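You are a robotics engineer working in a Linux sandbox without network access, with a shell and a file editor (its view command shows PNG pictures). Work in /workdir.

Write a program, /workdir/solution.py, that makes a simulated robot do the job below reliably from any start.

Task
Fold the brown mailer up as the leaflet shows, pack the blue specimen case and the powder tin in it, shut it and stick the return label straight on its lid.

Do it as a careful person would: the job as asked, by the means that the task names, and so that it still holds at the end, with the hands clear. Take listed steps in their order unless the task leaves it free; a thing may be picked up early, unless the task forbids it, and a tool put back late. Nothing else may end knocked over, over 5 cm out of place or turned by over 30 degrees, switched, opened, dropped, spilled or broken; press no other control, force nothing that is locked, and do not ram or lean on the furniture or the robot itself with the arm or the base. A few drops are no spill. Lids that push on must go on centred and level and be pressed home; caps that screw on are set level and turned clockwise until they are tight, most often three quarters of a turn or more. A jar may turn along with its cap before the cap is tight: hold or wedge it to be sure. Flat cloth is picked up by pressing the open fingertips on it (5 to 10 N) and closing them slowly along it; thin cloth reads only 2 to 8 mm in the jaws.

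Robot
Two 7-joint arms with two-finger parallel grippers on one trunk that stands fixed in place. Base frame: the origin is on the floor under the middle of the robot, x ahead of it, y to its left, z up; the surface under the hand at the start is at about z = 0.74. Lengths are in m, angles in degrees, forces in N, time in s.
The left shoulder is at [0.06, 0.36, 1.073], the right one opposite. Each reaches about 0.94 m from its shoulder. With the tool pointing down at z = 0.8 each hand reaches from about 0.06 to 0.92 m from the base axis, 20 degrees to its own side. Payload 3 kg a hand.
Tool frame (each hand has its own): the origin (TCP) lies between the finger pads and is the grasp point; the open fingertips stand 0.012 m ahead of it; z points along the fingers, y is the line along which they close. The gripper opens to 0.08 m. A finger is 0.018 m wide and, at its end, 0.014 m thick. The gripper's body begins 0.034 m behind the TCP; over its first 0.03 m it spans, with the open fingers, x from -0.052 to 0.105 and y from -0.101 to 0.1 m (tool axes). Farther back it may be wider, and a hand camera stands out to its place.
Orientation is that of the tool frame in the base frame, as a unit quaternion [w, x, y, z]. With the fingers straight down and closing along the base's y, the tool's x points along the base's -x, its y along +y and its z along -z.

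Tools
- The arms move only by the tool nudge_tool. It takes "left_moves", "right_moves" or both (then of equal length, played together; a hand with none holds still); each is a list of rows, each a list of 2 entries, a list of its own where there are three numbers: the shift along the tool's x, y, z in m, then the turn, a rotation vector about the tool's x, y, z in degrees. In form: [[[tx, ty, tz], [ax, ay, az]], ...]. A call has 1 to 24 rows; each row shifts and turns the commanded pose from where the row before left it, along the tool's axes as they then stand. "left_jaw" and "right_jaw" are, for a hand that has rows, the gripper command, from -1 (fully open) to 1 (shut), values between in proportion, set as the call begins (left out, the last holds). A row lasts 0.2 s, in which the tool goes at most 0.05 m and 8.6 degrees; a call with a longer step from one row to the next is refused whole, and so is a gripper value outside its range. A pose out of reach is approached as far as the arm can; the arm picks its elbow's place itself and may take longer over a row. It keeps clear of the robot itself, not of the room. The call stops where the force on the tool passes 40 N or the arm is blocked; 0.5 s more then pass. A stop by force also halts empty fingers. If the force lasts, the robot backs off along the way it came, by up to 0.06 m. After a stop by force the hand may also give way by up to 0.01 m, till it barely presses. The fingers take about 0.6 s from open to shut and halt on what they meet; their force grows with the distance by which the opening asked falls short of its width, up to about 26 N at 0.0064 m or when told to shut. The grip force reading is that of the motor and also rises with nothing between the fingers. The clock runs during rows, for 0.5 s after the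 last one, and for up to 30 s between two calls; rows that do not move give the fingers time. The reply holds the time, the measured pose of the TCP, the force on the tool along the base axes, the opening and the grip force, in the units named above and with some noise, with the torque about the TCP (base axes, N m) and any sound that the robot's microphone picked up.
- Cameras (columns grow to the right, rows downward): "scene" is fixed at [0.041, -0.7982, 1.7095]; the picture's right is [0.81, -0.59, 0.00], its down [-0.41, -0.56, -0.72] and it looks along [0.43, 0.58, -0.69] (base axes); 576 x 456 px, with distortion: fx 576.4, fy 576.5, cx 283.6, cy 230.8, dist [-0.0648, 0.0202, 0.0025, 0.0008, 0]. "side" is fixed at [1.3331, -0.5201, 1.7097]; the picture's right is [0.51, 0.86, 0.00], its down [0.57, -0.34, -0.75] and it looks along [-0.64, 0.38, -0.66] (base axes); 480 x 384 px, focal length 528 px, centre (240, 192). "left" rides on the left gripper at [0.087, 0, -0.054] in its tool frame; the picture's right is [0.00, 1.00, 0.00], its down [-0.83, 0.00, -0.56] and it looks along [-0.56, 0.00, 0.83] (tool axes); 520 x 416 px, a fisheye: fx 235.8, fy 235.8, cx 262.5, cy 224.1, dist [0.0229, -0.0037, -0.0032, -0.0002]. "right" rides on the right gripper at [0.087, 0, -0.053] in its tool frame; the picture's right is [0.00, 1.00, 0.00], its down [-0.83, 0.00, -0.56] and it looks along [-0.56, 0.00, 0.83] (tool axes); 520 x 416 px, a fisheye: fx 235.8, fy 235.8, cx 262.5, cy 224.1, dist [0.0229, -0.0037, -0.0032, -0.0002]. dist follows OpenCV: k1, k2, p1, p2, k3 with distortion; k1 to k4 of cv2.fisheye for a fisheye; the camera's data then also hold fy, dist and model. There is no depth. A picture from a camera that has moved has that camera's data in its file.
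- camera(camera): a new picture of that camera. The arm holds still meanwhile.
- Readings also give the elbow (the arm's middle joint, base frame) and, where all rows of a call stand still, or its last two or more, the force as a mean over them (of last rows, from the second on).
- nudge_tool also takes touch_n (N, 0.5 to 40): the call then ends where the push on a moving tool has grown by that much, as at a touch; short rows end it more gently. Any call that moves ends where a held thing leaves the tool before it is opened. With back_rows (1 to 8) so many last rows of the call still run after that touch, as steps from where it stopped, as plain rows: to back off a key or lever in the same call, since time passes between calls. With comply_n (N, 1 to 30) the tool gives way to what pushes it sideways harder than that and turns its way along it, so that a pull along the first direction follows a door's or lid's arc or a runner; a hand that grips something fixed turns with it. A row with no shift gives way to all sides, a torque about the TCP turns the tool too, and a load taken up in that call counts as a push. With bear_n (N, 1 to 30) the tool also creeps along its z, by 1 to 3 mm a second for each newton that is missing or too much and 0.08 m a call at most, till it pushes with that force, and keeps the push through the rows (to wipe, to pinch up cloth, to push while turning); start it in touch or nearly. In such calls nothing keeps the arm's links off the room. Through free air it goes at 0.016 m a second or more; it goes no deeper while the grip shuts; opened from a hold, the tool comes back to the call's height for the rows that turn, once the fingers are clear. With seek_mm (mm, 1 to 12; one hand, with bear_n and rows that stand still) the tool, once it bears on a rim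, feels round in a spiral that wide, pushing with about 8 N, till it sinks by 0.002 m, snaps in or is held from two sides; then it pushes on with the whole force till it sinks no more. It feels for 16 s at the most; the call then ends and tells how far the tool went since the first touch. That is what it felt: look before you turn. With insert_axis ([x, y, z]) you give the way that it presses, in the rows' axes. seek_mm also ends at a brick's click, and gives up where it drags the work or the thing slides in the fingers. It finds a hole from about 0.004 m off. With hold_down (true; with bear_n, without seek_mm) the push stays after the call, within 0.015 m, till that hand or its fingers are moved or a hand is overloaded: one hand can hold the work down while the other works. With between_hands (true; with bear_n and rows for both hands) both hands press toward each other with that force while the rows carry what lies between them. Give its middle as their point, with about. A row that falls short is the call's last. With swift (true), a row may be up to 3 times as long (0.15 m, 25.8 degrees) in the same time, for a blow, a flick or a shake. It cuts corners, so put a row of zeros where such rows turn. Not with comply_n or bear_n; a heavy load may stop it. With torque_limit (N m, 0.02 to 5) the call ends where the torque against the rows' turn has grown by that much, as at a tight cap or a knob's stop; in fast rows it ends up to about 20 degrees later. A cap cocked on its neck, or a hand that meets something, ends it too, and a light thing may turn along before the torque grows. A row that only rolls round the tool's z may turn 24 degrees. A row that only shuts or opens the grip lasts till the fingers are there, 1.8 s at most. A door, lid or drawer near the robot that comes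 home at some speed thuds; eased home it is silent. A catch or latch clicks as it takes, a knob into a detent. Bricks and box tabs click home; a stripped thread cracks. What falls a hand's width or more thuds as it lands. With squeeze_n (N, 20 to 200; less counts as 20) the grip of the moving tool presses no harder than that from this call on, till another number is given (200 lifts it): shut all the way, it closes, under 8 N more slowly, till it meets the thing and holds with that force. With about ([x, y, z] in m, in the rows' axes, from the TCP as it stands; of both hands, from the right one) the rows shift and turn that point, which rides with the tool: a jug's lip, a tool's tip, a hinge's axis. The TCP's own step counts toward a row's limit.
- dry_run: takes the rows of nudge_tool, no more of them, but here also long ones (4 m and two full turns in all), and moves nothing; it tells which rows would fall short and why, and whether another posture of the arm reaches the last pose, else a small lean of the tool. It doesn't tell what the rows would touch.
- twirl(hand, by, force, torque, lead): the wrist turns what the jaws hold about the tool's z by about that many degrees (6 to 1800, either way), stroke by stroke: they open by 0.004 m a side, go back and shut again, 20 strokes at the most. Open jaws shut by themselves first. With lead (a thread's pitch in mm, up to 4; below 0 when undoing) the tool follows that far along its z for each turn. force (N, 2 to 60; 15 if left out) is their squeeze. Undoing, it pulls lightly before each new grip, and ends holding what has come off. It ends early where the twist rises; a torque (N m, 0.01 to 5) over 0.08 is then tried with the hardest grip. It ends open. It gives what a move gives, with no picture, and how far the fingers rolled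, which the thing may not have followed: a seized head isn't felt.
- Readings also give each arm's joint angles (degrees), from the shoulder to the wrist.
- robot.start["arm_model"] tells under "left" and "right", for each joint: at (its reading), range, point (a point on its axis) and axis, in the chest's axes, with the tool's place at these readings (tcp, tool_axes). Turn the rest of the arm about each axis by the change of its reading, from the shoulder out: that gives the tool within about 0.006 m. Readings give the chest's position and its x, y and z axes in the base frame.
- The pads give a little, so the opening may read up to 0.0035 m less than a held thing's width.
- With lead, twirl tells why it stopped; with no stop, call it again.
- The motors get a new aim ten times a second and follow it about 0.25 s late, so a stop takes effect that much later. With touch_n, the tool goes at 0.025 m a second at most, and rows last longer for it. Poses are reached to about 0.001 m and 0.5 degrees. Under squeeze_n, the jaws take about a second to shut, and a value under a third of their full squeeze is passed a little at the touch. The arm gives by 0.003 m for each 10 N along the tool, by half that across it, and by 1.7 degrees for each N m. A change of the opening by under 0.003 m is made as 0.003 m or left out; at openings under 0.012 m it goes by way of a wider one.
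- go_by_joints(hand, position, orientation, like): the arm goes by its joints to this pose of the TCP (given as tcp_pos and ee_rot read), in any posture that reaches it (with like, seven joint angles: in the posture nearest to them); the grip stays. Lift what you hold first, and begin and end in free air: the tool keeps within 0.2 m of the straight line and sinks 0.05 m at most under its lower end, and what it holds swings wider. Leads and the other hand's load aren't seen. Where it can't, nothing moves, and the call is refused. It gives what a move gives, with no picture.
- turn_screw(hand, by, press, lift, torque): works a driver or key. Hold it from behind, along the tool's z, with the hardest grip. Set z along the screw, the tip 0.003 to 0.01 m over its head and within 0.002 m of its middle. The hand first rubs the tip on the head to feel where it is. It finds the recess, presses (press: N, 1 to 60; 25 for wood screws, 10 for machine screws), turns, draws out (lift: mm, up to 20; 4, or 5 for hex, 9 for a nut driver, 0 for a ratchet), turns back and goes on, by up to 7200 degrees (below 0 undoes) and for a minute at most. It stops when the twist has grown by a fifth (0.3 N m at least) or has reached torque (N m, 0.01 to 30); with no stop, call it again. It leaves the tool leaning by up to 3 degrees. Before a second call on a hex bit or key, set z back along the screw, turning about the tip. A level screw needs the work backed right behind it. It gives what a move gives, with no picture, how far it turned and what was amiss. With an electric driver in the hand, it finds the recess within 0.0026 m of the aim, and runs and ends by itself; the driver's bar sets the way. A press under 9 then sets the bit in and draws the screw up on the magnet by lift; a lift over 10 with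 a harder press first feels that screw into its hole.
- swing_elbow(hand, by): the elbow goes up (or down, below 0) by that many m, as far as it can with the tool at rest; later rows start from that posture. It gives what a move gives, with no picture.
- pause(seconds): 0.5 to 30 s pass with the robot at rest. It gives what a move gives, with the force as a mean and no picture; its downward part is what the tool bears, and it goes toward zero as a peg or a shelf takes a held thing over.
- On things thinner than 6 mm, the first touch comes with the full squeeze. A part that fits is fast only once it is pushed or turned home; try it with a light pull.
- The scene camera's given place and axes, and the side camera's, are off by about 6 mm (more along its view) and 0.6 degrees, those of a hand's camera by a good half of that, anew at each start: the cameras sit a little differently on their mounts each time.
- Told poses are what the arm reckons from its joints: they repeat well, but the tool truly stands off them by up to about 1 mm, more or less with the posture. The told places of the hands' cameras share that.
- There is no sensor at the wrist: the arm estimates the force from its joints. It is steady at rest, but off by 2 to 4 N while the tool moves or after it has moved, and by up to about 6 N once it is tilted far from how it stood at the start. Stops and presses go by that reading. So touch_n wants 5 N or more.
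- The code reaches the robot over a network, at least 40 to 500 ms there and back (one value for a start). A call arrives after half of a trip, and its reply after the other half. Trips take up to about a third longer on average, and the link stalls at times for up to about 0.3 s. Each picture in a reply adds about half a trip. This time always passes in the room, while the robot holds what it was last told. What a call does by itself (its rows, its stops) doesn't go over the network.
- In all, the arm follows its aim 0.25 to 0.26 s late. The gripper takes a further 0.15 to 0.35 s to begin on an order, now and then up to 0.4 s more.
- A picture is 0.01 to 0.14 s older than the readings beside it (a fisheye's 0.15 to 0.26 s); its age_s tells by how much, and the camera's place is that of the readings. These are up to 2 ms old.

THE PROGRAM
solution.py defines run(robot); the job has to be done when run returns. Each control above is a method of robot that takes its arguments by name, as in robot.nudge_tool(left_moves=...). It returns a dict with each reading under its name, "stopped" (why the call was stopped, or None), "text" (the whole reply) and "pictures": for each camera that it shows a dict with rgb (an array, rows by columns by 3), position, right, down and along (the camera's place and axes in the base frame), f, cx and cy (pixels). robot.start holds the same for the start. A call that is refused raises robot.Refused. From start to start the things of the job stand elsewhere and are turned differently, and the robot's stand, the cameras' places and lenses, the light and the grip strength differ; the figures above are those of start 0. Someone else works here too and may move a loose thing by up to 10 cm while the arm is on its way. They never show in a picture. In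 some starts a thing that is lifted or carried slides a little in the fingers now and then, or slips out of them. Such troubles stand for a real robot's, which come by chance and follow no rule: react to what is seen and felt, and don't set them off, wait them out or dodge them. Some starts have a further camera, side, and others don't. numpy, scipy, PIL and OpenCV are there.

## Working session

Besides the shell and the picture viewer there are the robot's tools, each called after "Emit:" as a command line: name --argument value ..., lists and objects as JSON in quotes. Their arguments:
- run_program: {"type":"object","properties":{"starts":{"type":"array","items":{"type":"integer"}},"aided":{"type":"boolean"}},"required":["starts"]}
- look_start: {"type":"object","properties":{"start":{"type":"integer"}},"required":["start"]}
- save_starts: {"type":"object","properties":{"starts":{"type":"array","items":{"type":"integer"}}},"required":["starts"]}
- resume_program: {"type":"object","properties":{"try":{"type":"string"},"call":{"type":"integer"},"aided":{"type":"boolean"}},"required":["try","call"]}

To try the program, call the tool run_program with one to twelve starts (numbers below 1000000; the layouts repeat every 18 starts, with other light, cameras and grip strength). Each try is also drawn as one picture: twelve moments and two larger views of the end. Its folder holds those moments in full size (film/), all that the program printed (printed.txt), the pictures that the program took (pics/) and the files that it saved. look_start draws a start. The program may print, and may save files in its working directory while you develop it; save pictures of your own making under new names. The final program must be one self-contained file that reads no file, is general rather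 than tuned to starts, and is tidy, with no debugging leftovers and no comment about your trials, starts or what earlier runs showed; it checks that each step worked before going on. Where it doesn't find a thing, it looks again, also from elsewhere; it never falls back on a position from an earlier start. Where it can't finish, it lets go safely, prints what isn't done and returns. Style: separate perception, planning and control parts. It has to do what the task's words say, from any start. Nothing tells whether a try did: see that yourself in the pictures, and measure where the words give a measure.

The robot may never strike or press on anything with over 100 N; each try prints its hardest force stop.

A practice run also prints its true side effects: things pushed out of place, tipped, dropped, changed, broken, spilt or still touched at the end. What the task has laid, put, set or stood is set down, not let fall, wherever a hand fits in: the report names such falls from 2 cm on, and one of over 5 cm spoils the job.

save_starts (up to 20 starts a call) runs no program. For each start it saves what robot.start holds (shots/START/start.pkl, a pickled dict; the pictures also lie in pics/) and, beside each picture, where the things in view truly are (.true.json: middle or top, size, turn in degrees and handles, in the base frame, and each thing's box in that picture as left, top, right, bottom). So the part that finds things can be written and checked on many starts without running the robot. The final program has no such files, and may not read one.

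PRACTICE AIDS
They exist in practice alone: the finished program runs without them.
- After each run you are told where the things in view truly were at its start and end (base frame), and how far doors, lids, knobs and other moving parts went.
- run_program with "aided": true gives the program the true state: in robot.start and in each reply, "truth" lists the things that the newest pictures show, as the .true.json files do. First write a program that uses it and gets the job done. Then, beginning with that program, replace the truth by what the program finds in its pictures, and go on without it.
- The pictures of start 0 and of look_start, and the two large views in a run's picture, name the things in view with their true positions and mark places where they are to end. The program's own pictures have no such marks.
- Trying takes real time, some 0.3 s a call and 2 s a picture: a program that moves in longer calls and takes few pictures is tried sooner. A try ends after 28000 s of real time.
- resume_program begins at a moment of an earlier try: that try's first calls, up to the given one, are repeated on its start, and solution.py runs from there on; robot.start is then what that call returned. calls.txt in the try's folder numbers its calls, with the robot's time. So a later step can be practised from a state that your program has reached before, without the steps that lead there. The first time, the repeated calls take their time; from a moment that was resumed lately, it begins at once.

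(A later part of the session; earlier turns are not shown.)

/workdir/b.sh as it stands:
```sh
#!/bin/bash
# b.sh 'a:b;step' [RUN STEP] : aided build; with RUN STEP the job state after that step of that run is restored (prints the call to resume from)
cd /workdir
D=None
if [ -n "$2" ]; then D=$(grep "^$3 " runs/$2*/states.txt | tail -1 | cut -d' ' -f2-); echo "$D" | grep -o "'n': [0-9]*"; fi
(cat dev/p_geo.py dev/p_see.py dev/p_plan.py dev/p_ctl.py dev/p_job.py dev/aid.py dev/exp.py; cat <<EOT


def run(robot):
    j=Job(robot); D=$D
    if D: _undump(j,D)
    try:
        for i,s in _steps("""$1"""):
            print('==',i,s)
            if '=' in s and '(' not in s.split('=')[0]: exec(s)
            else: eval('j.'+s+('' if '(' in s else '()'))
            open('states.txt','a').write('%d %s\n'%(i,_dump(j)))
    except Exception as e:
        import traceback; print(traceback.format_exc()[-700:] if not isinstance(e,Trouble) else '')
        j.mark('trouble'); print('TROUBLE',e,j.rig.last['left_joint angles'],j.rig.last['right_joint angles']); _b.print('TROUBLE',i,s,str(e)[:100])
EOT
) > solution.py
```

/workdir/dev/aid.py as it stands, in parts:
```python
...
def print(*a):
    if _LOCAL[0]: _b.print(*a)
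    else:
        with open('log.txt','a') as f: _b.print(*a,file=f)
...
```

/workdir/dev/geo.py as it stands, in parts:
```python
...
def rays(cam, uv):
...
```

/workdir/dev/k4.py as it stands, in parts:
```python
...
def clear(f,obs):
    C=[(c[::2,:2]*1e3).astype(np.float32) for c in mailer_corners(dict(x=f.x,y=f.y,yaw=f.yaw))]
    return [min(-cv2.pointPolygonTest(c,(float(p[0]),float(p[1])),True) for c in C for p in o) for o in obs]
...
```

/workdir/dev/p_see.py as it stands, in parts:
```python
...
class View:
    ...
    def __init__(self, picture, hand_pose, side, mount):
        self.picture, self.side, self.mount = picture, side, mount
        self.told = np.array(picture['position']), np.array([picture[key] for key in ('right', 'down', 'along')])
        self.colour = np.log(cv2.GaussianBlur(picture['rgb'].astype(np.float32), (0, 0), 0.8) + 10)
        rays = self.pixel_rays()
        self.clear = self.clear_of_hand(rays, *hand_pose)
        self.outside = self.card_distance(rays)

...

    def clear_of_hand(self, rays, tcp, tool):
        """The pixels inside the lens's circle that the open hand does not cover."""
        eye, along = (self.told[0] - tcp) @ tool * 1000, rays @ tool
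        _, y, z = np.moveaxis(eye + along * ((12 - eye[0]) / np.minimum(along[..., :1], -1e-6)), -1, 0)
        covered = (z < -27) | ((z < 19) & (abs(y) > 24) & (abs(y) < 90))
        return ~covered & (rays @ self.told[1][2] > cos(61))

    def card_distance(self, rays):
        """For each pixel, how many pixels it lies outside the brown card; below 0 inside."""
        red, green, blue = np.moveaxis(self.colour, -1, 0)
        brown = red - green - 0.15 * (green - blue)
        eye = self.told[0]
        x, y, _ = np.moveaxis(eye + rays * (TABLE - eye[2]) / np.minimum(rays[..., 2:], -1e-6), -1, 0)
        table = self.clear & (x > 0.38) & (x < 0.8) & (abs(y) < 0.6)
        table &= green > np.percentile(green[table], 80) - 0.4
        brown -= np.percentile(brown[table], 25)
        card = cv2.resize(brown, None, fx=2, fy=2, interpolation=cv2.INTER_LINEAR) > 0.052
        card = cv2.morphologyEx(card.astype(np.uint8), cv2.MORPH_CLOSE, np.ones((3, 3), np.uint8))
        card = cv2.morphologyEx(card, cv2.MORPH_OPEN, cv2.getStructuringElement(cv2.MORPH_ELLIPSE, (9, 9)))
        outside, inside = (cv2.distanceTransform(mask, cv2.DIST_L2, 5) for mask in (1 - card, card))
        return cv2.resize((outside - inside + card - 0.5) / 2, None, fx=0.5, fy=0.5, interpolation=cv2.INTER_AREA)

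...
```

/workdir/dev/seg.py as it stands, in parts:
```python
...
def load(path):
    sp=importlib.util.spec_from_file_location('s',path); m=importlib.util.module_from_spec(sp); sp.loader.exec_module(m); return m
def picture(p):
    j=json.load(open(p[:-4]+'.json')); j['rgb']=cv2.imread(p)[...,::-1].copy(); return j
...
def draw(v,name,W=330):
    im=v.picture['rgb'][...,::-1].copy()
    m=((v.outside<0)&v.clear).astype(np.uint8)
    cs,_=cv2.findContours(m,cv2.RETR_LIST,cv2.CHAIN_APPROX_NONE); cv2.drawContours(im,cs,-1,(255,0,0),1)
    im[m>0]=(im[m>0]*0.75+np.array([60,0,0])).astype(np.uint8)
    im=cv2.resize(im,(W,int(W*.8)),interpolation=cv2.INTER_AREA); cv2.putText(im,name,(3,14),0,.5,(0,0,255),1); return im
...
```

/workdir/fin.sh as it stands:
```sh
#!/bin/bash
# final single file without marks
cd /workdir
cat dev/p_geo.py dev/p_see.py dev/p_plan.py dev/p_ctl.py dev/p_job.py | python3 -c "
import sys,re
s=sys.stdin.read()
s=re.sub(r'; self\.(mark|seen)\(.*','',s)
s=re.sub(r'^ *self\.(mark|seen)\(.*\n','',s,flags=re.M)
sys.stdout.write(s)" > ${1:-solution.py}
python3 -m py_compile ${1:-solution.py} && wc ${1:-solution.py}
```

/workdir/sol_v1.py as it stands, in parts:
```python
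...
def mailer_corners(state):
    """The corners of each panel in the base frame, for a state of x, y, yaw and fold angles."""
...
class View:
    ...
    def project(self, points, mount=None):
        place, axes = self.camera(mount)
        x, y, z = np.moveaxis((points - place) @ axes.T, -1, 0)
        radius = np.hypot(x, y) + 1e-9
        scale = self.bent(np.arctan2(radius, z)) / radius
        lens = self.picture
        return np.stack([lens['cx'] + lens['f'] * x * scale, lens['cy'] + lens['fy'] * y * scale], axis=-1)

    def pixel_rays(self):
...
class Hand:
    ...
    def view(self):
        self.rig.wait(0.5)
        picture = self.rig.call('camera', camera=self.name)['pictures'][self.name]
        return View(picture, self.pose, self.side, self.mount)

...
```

Emit:
save_starts --starts '[240,241,242,243,244,245,246,247,248,249,250,251,252,253,254,255,256,257,258,259]'

```text
shots/240: start.pkl, pics/000_scene.true.json, pics/000_right.true.json, pics/000_left.true.json, pics/000_side.true.json
shots/241: start.pkl, pics/000_scene.true.json, pics/000_right.true.json, pics/000_left.true.json, pics/000_side.true.json
shots/242: start.pkl, pics/000_scene.true.json, pics/000_right.true.json, pics/000_left.true.json, pics/000_side.true.json
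shots/243: start.pkl, pics/000_scene.true.json, pics/000_right.true.json, pics/000_left.true.json, pics/000_side.true.json
shots/244: start.pkl, pics/000_scene.true.json, pics/000_right.true.json, pics/000_left.true.json, pics/000_side.true.json
shots/245: start.pkl, pics/000_scene.true.json, pics/000_right.true.json, pics/000_left.true.json, pics/000_side.true.json
shots/246: start.pkl, pics/000_scene.true.json, pics/000_right.true.json, pics/000_left.true.json, pics/000_side.true.json
shots/247: start.pkl, pics/000_scene.true.json, pics/000_right.true.json, pics/000_left.true.json, pics/000_side.true.json
shots/248: start.pkl, pics/000_scene.true.json, pics/000_right.true.json, pics/000_left.true.json, pics/000_side.true.json
shots/249: start.pkl, pics/000_scene.true.json, pics/000_right.true.json, pics/000_left.true.json, pics/000_side.true.json
shots/250: start.pkl, pics/000_scene.true.json, pics/000_right.true.json, pics/000_left.true.json, pics/000_side.true.json
shots/251: start.pkl, pics/000_scene.true.json, pics/000_right.true.json, pics/000_left.true.json, pics/000_side.true.json
shots/252: start.pkl, pics/000_scene.true.json, pics/000_right.true.json, pics/000_left.true.json, pics/000_side.true.json
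shots/253: start.pkl, pics/000_scene.true.json, pics/000_right.true.json, pics/000_left.true.json, pics/000_side.true.json
shots/254: start.pkl, pics/000_scene.true.json, pics/000_right.true.json, pics/000_left.true.json, pics/000_side.true.json
shots/255: start.pkl, pics/000_scene.true.json, pics/000_right.true.json, pics/000_left.true.json, pics/000_side.true.json
shots/256: start.pkl, pics/000_scene.true.json, pics/000_right.true.json, pics/000_left.true.json, pics/000_side.true.json
shots/257: start.pkl, pics/000_scene.true.json, pics/000_right.true.json, pics/000_left.true.json, pics/000_side.true.json
shots/258: start.pkl, pics/000_scene.true.json, pics/000_right.true.json, pics/000_left.true.json, pics/000_side.true.json
shots/259: start.pkl, pics/000_scene.true.json, pics/000_right.true.json, pics/000_left.true.json, pics/000_side.true.json
```

```bash
cd /workdir; python3 -c "
import json; j=json.load(open('shots/200/pics/000_right.true.json')); print(type(j)); print(json.dumps(j)[:600])"; ls shots/200/pics
```

```text
<class 'dict'>
{"time_s": 0.0, "things": [{"name": "brown mailer", "centre": [0.579, 0.091, 0.742], "size": [0.176, 0.103, 0.003], "yaw": -131.0, "tilt": 0, "foot_top_z": [0.74, 0.743], "box": [331, 95, 433, 213]}, {"name": "blue specimen case", "centre": [0.536, 0.357, 0.749], "size": [0.076, 0.048, 0.018], "yaw": -88.0, "tilt": 0, "foot_top_z": [0.74, 0.758], "box": [475, 142, 510, 177]}, {"name": "brown mailer inside", "top": [0.582, 0.089, 0.743], "size": [0.132, 0.076], "yaw": -131.0}, {"name": "powder tin", "centre": [0.662, 0.394, 0.749], "size": [0.049, 0.049, 0.018], "yaw": -84.0, "tilt": 0, "foot_t
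000_left.json
000_left.png
000_left.true.json
000_right.json
000_right.png
000_right.true.json
000_scene.json
000_scene.png
000_scene.true.json
000_side.json
000_side.png
000_side.true.json
```

```bash
cd /workdir && cat > dev/seg3.py <<'E'
import sys,glob,json,numpy as np,cv2
sys.path.insert(0,'dev'); import seg
def truth(d):
    for p in glob.glob(d+'/pics/*.true.json'):
        for t in json.load(open(p))['things']:
            if t['name']=='brown mailer': return {'x':t['centre'][0]*1000,'y':t['centre'][1]*1000,'yaw':t['yaw']+90}
def drawn(S,v,state):
    m=np.zeros(v.clear.shape,np.uint8)
    for c in S.mailer_corners(state):
        px=v.project((c[:,None]+c).reshape(-1,3)/2); cv2.fillConvexPoly(m,cv2.convexHull(np.int32(px.round())),1)
    return m
def score(S,v,state):
    m=drawn(S,v,state); k=lambda n:np.ones((n,n),np.uint8)
    inner=(cv2.erode(m,k(11))>0)&v.clear; ring=(cv2.dilate(m,k(41))>0)&(cv2.dilate(m,k(11))==0)&v.clear
    card=v.outside<0
    return (np.mean(~card[inner]) if inner.sum()>200 else 0), (np.mean(card[ring]) if ring.sum()>200 else 0)
if __name__=='__main__':
    S=seg.load(sys.argv[1]); R=[]
    for d in sorted(glob.glob('shots/*')):
        st=truth(d)
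        for side in ('left','right'):
            p=f'{d}/pics/000_{side}.png'; v=seg.view(S,p)
            rgb=v.picture['rgb']; sat=np.mean(rgb[v.clear].max(axis=1)>248)
            R.append((p,*score(S,v,st),sat,*np.percentile(rgb[v.clear],80,axis=0)))
    for k,n in ((1,'miss'),(2,'false'),(3,'sat')):
        print(n,'; '.join('%s%s %.2f/%.2f s%.2f %d,%d,%d'%(r[0].split('/')[1],r[0].split('_')[1][0],*r[1:]) for r in sorted(R,key=lambda r:-r[k])[:7]))
    a=np.array([r[4:] for r in R]); print('r/g',np.percentile(a[:,0]/a[:,1],(0,5,50,95,100)).round(2),'b/g',np.percentile(a[:,2]/a[:,1],(0,5,50,95,100)).round(2),'g',np.percentile(a[:,1],(0,5,50,95,100)))
E
python3 dev/seg3.py sol_v1.py; python3 - <<'E'
import sys,numpy as np
sys.path.insert(0,'dev'); import seg
S=seg.load('sol_v1.py')
for s,c in ((112,'right'),(115,'right'),(105,'right')):
  import glob
  v=seg.view(S,glob.glob(f'runs/0*_start{s}/pics/000_{c}.png')[0]); rgb=v.picture['rgb']
  print(s,np.mean(rgb[v.clear].max(axis=1)>248),np.percentile(rgb[v.clear],80,axis=0))
E
```

```text
miss 203l 0.01/0.02 s0.00 189,182,154; 207l 0.01/0.03 s0.00 206,201,176; 14r 0.01/0.05 s0.00 206,188,165; 7r 0.00/0.03 s0.01 202,206,193; 11r 0.00/0.01 s0.00 193,189,168; 205r 0.00/0.00 s0.01 231,229,207; 14l 0.00/0.00 s0.00 188,184,168
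false 258r 0.00/0.12 s0.00 200,197,181; 13r 0.00/0.08 s0.00 196,185,159; 6l 0.00/0.07 s0.01 209,195,164; 204l 0.00/0.07 s0.04 228,216,187; 240r 0.00/0.06 s0.00 183,186,165; 6r 0.00/0.06 s0.00 204,203,187; 249r 0.00/0.06 s0.41 255,254,227
sat 248r 0.00/0.00 s0.50 255,255,254; 249r 0.00/0.06 s0.41 255,254,227; 221r 0.00/0.01 s0.37 255,253,218; 237r 0.00/0.04 s0.35 255,245,214; 252r 0.00/0.00 s0.17 244,247,218; 242r 0.00/0.01 s0.13 246,241,223; 8l 0.00/0.00 s0.08 244,234,206
r/g [0.96 0.99 1.02 1.08 1.12] b/g [0.8  0.83 0.88 0.92 1.  ] g [149.   158.75 195.   232.5  255.  ]
112 0.2931041868966699 [254. 232. 193.]
115 0.12838272045697965 [240. 243. 227.]
105 0.01740080399283118 [232. 220. 194.]
```

```bash
cd /workdir && python3 - <<'E'
import sys,numpy as np,cv2
sys.path.insert(0,'dev'); import seg
S=seg.load('sol_v1.py')
F=[seg.draw(seg.view(S,f'shots/{s}/pics/000_right.png'),str(s)) for s in (248,249,221,237)]
F+=[cv2.resize(cv2.imread(f'shots/{s}/pics/000_right.png'),(330,264),interpolation=cv2.INTER_AREA) for s in (248,249,221,237)]
cv2.imwrite('v/a.png',np.vstack([np.hstack(F[:4]),np.hstack(F[4:])]))
E
```

```text
(no output)
```

View /workdir/v/a.png

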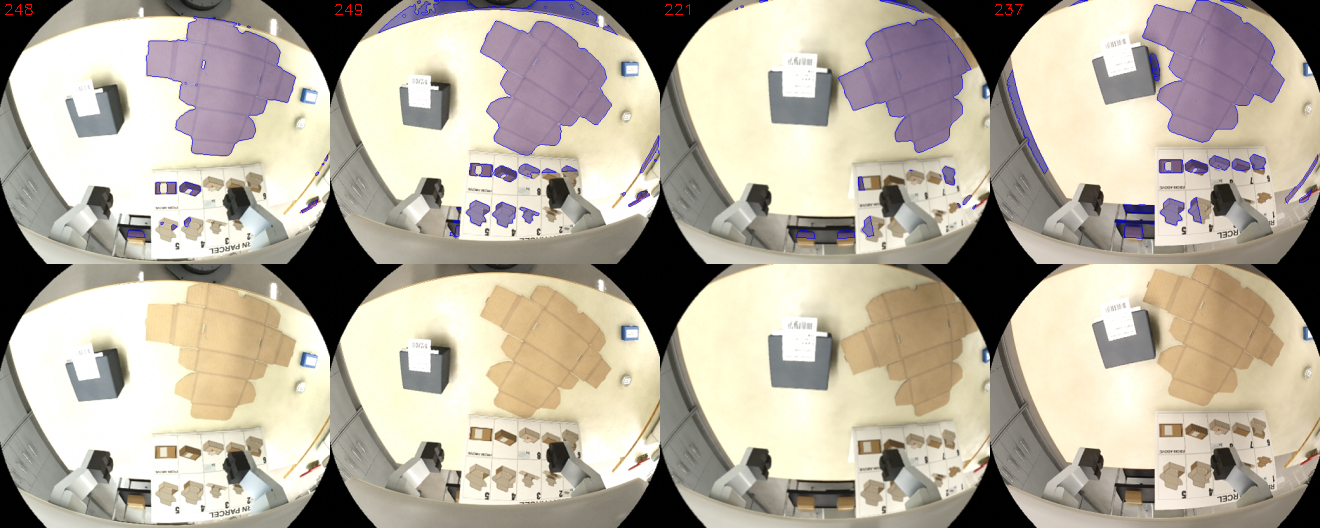

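```bash
cd /workdir && cat > dev/seg4.py <<'E'
import sys,glob,numpy as np,cv2
sys.path.insert(0,'dev'); import seg
S=seg.load('sol_v1.py')
def clean(brown):
    card=cv2.resize(brown,None,fx=2,fy=2,interpolation=cv2.INTER_LINEAR)>0.052
    card=cv2.morphologyEx(card.astype(np.uint8),cv2.MORPH_CLOSE,np.ones((3,3),np.uint8))
    card=cv2.morphologyEx(card,cv2.MORPH_OPEN,cv2.getStructuringElement(cv2.MORPH_ELLIPSE,(9,9)))
    return card[::2,::2]>0
CL=np.log(255)
def v0(r,g,b,T,C):
    br=r-g-.15*(g-b); t=T&(g>np.percentile(g[T],80)-.4); return br-np.percentile(br[t],25)
def mk(q,drop,rec=0,allpx=False):
  def f(r,g,b,T,C):
    br=r-g-.15*(g-b); un=np.maximum(r,g)<CL; t=(C if allpx else T)&un
    t&=g>np.percentile(g[t],80)-drop
    br=br-np.percentile(br[t],q)
    if rec:
        y=g-b; card=t&(br>0.07)
        if card.sum()>300:
            br=np.where(~un&(y>np.median(y[card])-rec),np.maximum(br,0.08),br)
    return br
  return f
V={'old':v0,'q25':mk(25,.4),'q12':mk(12,.4),'q12d':mk(12,.7),'q20all':mk(20,.9,allpx=True),'q12r.05':mk(12,.4,.05),'q12r.08':mk(12,.4,.08)}
rng=np.random.default_rng(0)
P=[p for d in sorted(glob.glob('runs/059_start*')+glob.glob('runs/06[01]_start*')) if not d.endswith('112') for p in sorted(glob.glob(d+'/pics/*t.png'))[12:]]
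P=[P[i] for i in rng.choice(len(P),130,replace=False)]
E={}
for p in P:
    v=seg.view(S,p); rays=v.pixel_rays(); eye=v.told[0]
    x,y,_=np.moveaxis(eye+rays*(S.TABLE-eye[2])/np.minimum(rays[...,2:],-1e-6),-1,0)
    T=v.clear&(x>0.38)&(x<0.8)&(abs(y)<0.6)
    rgb=v.picture['rgb'].astype(np.float32)
    if np.mean(rgb[T].max(axis=1)>248)>0.02: continue
    ref=(v.outside<0); near=(v.outside<20)&v.clear&(abs(v.outside)>1)
    if (ref&near).sum()<3000: continue
    top=np.percentile(rgb[T],80,axis=0)
    for name,tgt in (('as is',None),('warm270',(270,245,200)),('warm300',(300,272,222)),('neut300',(300,300,270)),('warm330',(330,300,245)),('neut340',(340,340,305))):
        im=rgb if tgt is None else np.minimum(rgb*np.array(tgt,np.float32)/top,255).astype(np.float32)
        r,g,b=np.moveaxis(np.log(cv2.GaussianBlur(im,(0,0),0.8)+10),-1,0)
        for k,f in V.items():
            m=clean(f(r,g,b,T,v.clear).astype(np.float32))
            E.setdefault(name,{}).setdefault(k,[]).append(((m!=ref)&near).sum()/(ref&near).sum())
for name,e in E.items(): print(name,len(e['old']),' | '.join('%s %.3f %.2f %.2f'%(k,np.median(x),np.percentile(x,90),max(x)) for k,x in e.items()))
E
python3 dev/seg4.py; python3 - <<'E'
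import glob,cv2,numpy as np
for c in ('left','right'):
    R=sorted((cv2.imread(p)[60:350,80:440].mean(),p.split('/')[1]) for p in glob.glob(f'shots/2??/pics/000_{c}.png'))
    print(c,[(s,int(m)) for m,s in R[:4]+R[-6:]])
E
```

```text
as is 102 old 0.000 0.00 0.00 | q25 0.000 0.00 0.00 | q12 0.002 0.01 0.05 | q12d 0.002 0.01 0.05 | q20all 0.001 0.00 0.01 | q12r.05 0.002 0.01 0.05 | q12r.08 0.002 0.01 0.05
warm270 102 old 0.554 1.19 2.46 | q25 0.021 0.99 1.00 | q12 0.006 0.10 0.99 | q12d 0.005 0.09 1.20 | q20all 0.005 0.05 0.15 | q12r.05 0.005 0.09 0.99 | q12r.08 0.005 0.09 0.99
warm300 102 old 0.364 1.33 2.45 | q25 0.262 0.99 1.00 | q12 0.058 0.80 3.21 | q12d 0.105 0.89 2.20 | q20all 0.045 0.30 0.76 | q12r.05 0.024 0.75 3.29 | q12r.08 0.020 0.75 3.50
neut300 102 old 0.035 0.50 0.89 | q25 0.275 0.98 1.00 | q12 0.098 0.88 3.78 | q12d 0.115 0.89 3.77 | q20all 0.044 0.30 0.78 | q12r.05 0.025 0.88 3.78 | q12r.08 0.023 0.88 3.78
warm330 102 old 0.565 1.01 1.96 | q25 0.599 0.99 3.78 | q12 0.295 0.96 3.78 | q12d 0.298 0.96 3.78 | q20all 0.176 0.82 1.32 | q12r.05 0.114 0.95 3.78 | q12r.08 0.092 0.95 3.78
neut340 102 old 0.216 0.89 0.98 | q25 0.821 0.99 3.78 | q12 0.313 0.98 3.78 | q12d 0.323 0.97 3.78 | q20all 0.208 0.87 2.56 | q12r.05 0.306 0.97 3.78 | q12r.08 0.277 0.97 3.78
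left [('245', 120), ('256', 123), ('229', 126), ('257', 127), ('205', 178), ('251', 178), ('247', 183), ('227', 187), ('237', 188), ('234', 189)]
right [('254', 129), ('210', 133), ('219', 133), ('231', 138), ('252', 187), ('237', 189), ('242', 193), ('221', 195), ('249', 202), ('248', 214)]
```

```bash
cd /workdir && python3 - <<'E'
s=open('dev/seg4.py').read()
a=s.index("V={"); b=s.index("\n",a)
s=s[:a]+'''def mk2(q,lo,rec,cl=245,cq=50):
  def f(r,g,b,T,C):
    y=g-b; br=r-g-.15*y; un=np.maximum(r,g)<np.log(cl+10); t=C&un&(g>np.log(lo))
    br=br-np.percentile(br[t],q)
    if rec:
        card=t&T&(br>0.07)
        if card.any(): br=np.where(un,br,np.maximum(br,y-np.percentile(y[card],cq)+0.052+rec))
    return br
  return f
V={'q20all':mk(20,.9,allpx=True),'20/80':mk2(20,80,0),'15/80':mk2(15,80,0),'25/60':mk2(25,60,0),'20/60':mk2(20,60,0),'20/80r5':mk2(20,80,.05),'20/80r7':mk2(20,80,.07),'20/80r9':mk2(20,80,.09),'r3q20':mk2(20,80,.03,cq=20),'r5q20':mk2(20,80,.05,cq=20)}'''+s[b:]
open('dev/seg5.py','w').write(s)
E
python3 dev/seg5.py
```

```text
Traceback (most recent call last):
  File "/workdir/dev/seg5.py", line 52, in <module>
    for name,e in E.items(): print(name,len(e['old']),' | '.join('%s %.3f %.2f %.2f'%(k,np.median(x),np.percentile(x,90),max(x)) for k,x in e.items()))
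                                            ~^^^^^^^
KeyError: 'old'
```

```bash
cd /workdir && sed -i "s/len(e\['old'\]),//" dev/seg5.py && python3 dev/seg5.py
```

```text
as is q20all 0.001 0.00 0.01 | 20/80 0.001 0.00 0.01 | 15/80 0.002 0.01 0.01 | 25/60 0.000 0.00 0.01 | 20/60 0.001 0.00 0.01 | 20/80r5 0.001 0.00 0.01 | 20/80r7 0.001 0.00 0.01 | 20/80r9 0.001 0.00 0.01 | r3q20 0.001 0.00 0.01 | r5q20 0.001 0.00 0.01
warm270 q20all 0.005 0.05 0.15 | 20/80 0.004 0.03 0.13 | 15/80 0.011 0.07 0.14 | 25/60 0.006 0.06 0.19 | 20/60 0.015 0.09 0.32 | 20/80r5 0.004 0.03 0.13 | 20/80r7 0.004 0.03 0.13 | 20/80r9 0.006 0.03 0.13 | r3q20 0.004 0.03 0.13 | r5q20 0.004 0.03 0.13
warm300 q20all 0.045 0.30 0.76 | 20/80 0.039 0.29 0.76 | 15/80 0.047 0.30 1.59 | 25/60 0.048 0.31 0.73 | 20/60 0.058 0.29 0.71 | 20/80r5 0.027 0.10 0.32 | 20/80r7 0.024 0.10 0.32 | 20/80r9 0.023 0.10 0.32 | r3q20 0.026 0.09 0.30 | r5q20 0.023 0.09 0.21
neut300 q20all 0.044 0.30 0.78 | 20/80 0.048 0.30 0.76 | 15/80 0.055 0.31 2.72 | 25/60 0.049 0.31 0.77 | 20/60 0.062 0.38 1.20 | 20/80r5 0.028 0.10 0.37 | 20/80r7 0.025 0.10 0.37 | 20/80r9 0.023 0.09 0.37 | r3q20 0.030 0.10 0.37 | r5q20 0.021 0.09 0.24
warm330 q20all 0.176 0.82 1.32 | 20/80 0.175 0.82 1.32 | 15/80 0.173 0.80 1.42 | 25/60 0.177 0.81 0.98 | 20/60 0.175 0.80 1.30 | 20/80r5 0.061 0.21 1.32 | 20/80r7 0.045 0.20 1.32 | 20/80r9 0.038 0.15 1.32 | r3q20 0.063 0.20 1.32 | r5q20 0.044 0.16 1.32
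neut340 q20all 0.208 0.87 2.56 | 20/80 0.206 0.94 2.57 | 15/80 0.213 1.16 2.75 | 25/60 0.203 0.95 1.75 | 20/60 0.214 1.26 2.46 | 20/80r5 0.199 0.65 2.57 | 20/80r7 0.152 0.55 2.57 | 20/80r9 0.095 0.35 2.57 | r3q20 0.185 0.61 2.57 | r5q20 0.117 0.42 2.57
```

```bash
cd /workdir && python3 - <<'E'
p='dev/p_see.py'
s=open(p).read()
a=s.index("    def card_distance(self, rays):"); b=s.index("        card = cv2.resize(brown")
s=s[:a]+'''    def brownness(self):
        """How much browner each pixel is than the room. In glare, where red is clipped, the card's yellow stands in."""
        red, green, blue = np.moveaxis(self.colour, -1, 0)
        yellow = green - blue
        brown = red - green - 0.15 * yellow
        glare = np.maximum(red, green) > math.log(255)
        lit = self.clear & ~glare & (green > math.log(80))
        brown -= np.percentile(brown[lit], 20)
        card = lit & (brown > 0.07)
        if card.any():
            brown[glare] = np.maximum(brown, yellow - np.percentile(yellow[card], 20) + 0.1)[glare]
        return brown

    def card_distance(self):
        """For each pixel, how many pixels it lies outside the brown card; below 0 inside."""
'''+s[b:]
s=s.replace("cv2.resize(brown, None, fx=2","cv2.resize(self.brownness(), None, fx=2")
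s=s.replace("""        rays = self.pixel_rays()
        self.clear = self.clear_of_hand(rays, *hand_pose)
        self.outside = self.card_distance(rays)""","""        self.clear = self.clear_of_hand(*hand_pose)
        self.outside = self.card_distance()""")
s=s.replace('''    def clear_of_hand(self, rays, tcp, tool):
        """The pixels inside the lens's circle that the open hand does not cover."""
''','''    def clear_of_hand(self, tcp, tool):
        """The pixels inside the lens's circle that the open hand does not cover."""
        rays = self.pixel_rays()
''')
open(p,'w').write(s)
E
./fin.sh v/cand.py; python3 dev/seg3.py v/cand.py | head -2; python3 - <<'E'
import sys,glob,numpy as np
sys.path.insert(0,'dev'); import seg
A,B=seg.load('sol_v1.py'),seg.load('v/cand.py'); R=[]
for p in sorted(glob.glob('runs/059_start*/pics/*t.png')+glob.glob('runs/06[01]_start*/pics/*t.png')):
    a,b=seg.view(A,p),seg.view(B,p); near=(a.outside<20)&a.clear&(abs(a.outside)>1); ref=a.outside<0
    if (ref&near).sum()>3000: R.append((((b.outside<0)!=ref)[near].sum()/(ref&near).sum(),p))
R.sort(reverse=True); print(len(R),[(round(e,2),p[14:17],p[23:-4]) for e,p in R[:24]])
E
A=runs/061_start112/pics; python3 dev/seg.py v/cand.py 4 $A/{147,150,154,172,315,318,321,609}_right.png
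```

```text
 1372  7807 63980 v/cand.py
miss 203l 0.01/0.02 s0.00 189,182,154; 207l 0.01/0.03 s0.00 206,201,176; 14r 0.00/0.05 s0.00 206,188,165; 11r 0.00/0.01 s0.00 193,189,168; 7r 0.00/0.03 s0.01 202,206,193; 14l 0.00/0.00 s0.00 188,184,168; 1l 0.00/0.01 s0.00 174,171,147
false 258r 0.00/0.12 s0.00 200,197,181; 13r 0.00/0.11 s0.00 196,185,159; 6l 0.00/0.07 s0.01 209,195,164; 204l 0.00/0.07 s0.04 228,216,187; 240r 0.00/0.06 s0.00 183,186,165; 6r 0.00/0.06 s0.00 204,203,187; 227r 0.00/0.06 s0.01 228,225,201
742 [(np.float64(0.93), '112', '465_right'), (np.float64(0.73), '112', '150_right'), (np.float64(0.67), '112', '147_right'), (np.float64(0.67), '112', '020_right'), (np.float64(0.63), '112', '315_right'), (np.float64(0.47), '112', '205_right'), (np.float64(0.37), '112', '004_right'), (np.float64(0.37), '112', '000_right'), (np.float64(0.26), '112', '321_right'), (np.float64(0.25), '112', '266_right'), (np.float64(0.11), '112', '154_right'), (np.float64(0.06), '112', '609_right'), (np.float64(0.05), '112', '310_right'), (np.float64(0.05), '112', '318_right'), (np.float64(0.03), '107', '020_right'), (np.float64(0.03), '107', '430_right'), (np.float64(0.02), '107', '031_left'), (np.float64(0.02), '116', '431_right'), (np.float64(0.02), '107', '237_right'), (np.float64(0.02), '104', '020_right'), (np.float64(0.01), '112', '031_left'), (np.float64(0.01), '112', '444_right'), (np.float64(0.01), '108', '431_right'), (np.float64(0.01), '115', '177_right')]
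```

View /workdir/v/a.png

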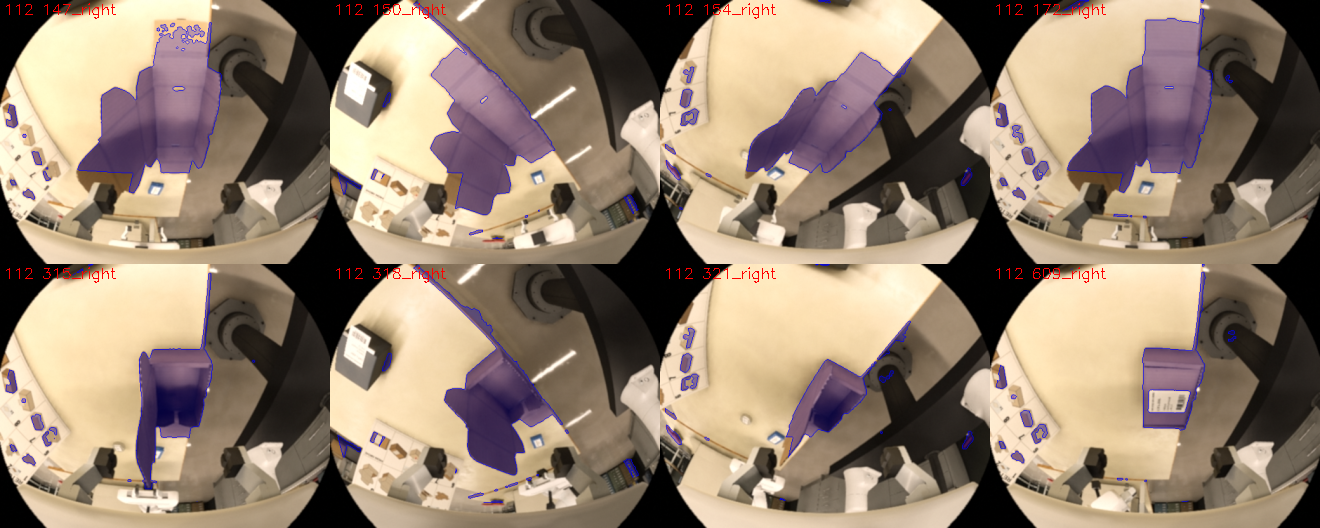

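```bash
cd /workdir; ./b.sh ':'; wc -l solution.py; cat lg.sh
```

```text
1460 solution.py
#!/bin/bash
# lg.sh RUN START FROMSTEP TOSTEP
awk -v a=$3 -v b=$4 '/^== /{on=($2>=a && $2<=b)} on' /workdir/runs/$1_start$2/log.txt | grep -v "stops so far\|mounts\|^$" | sed -e 's/tilt //' -e 's/ (the readings are.*//' -e 's/  */ /g' -e 's/hand out of reach, approached as far as the arm can//' | cut -c1-${5:-170}
```

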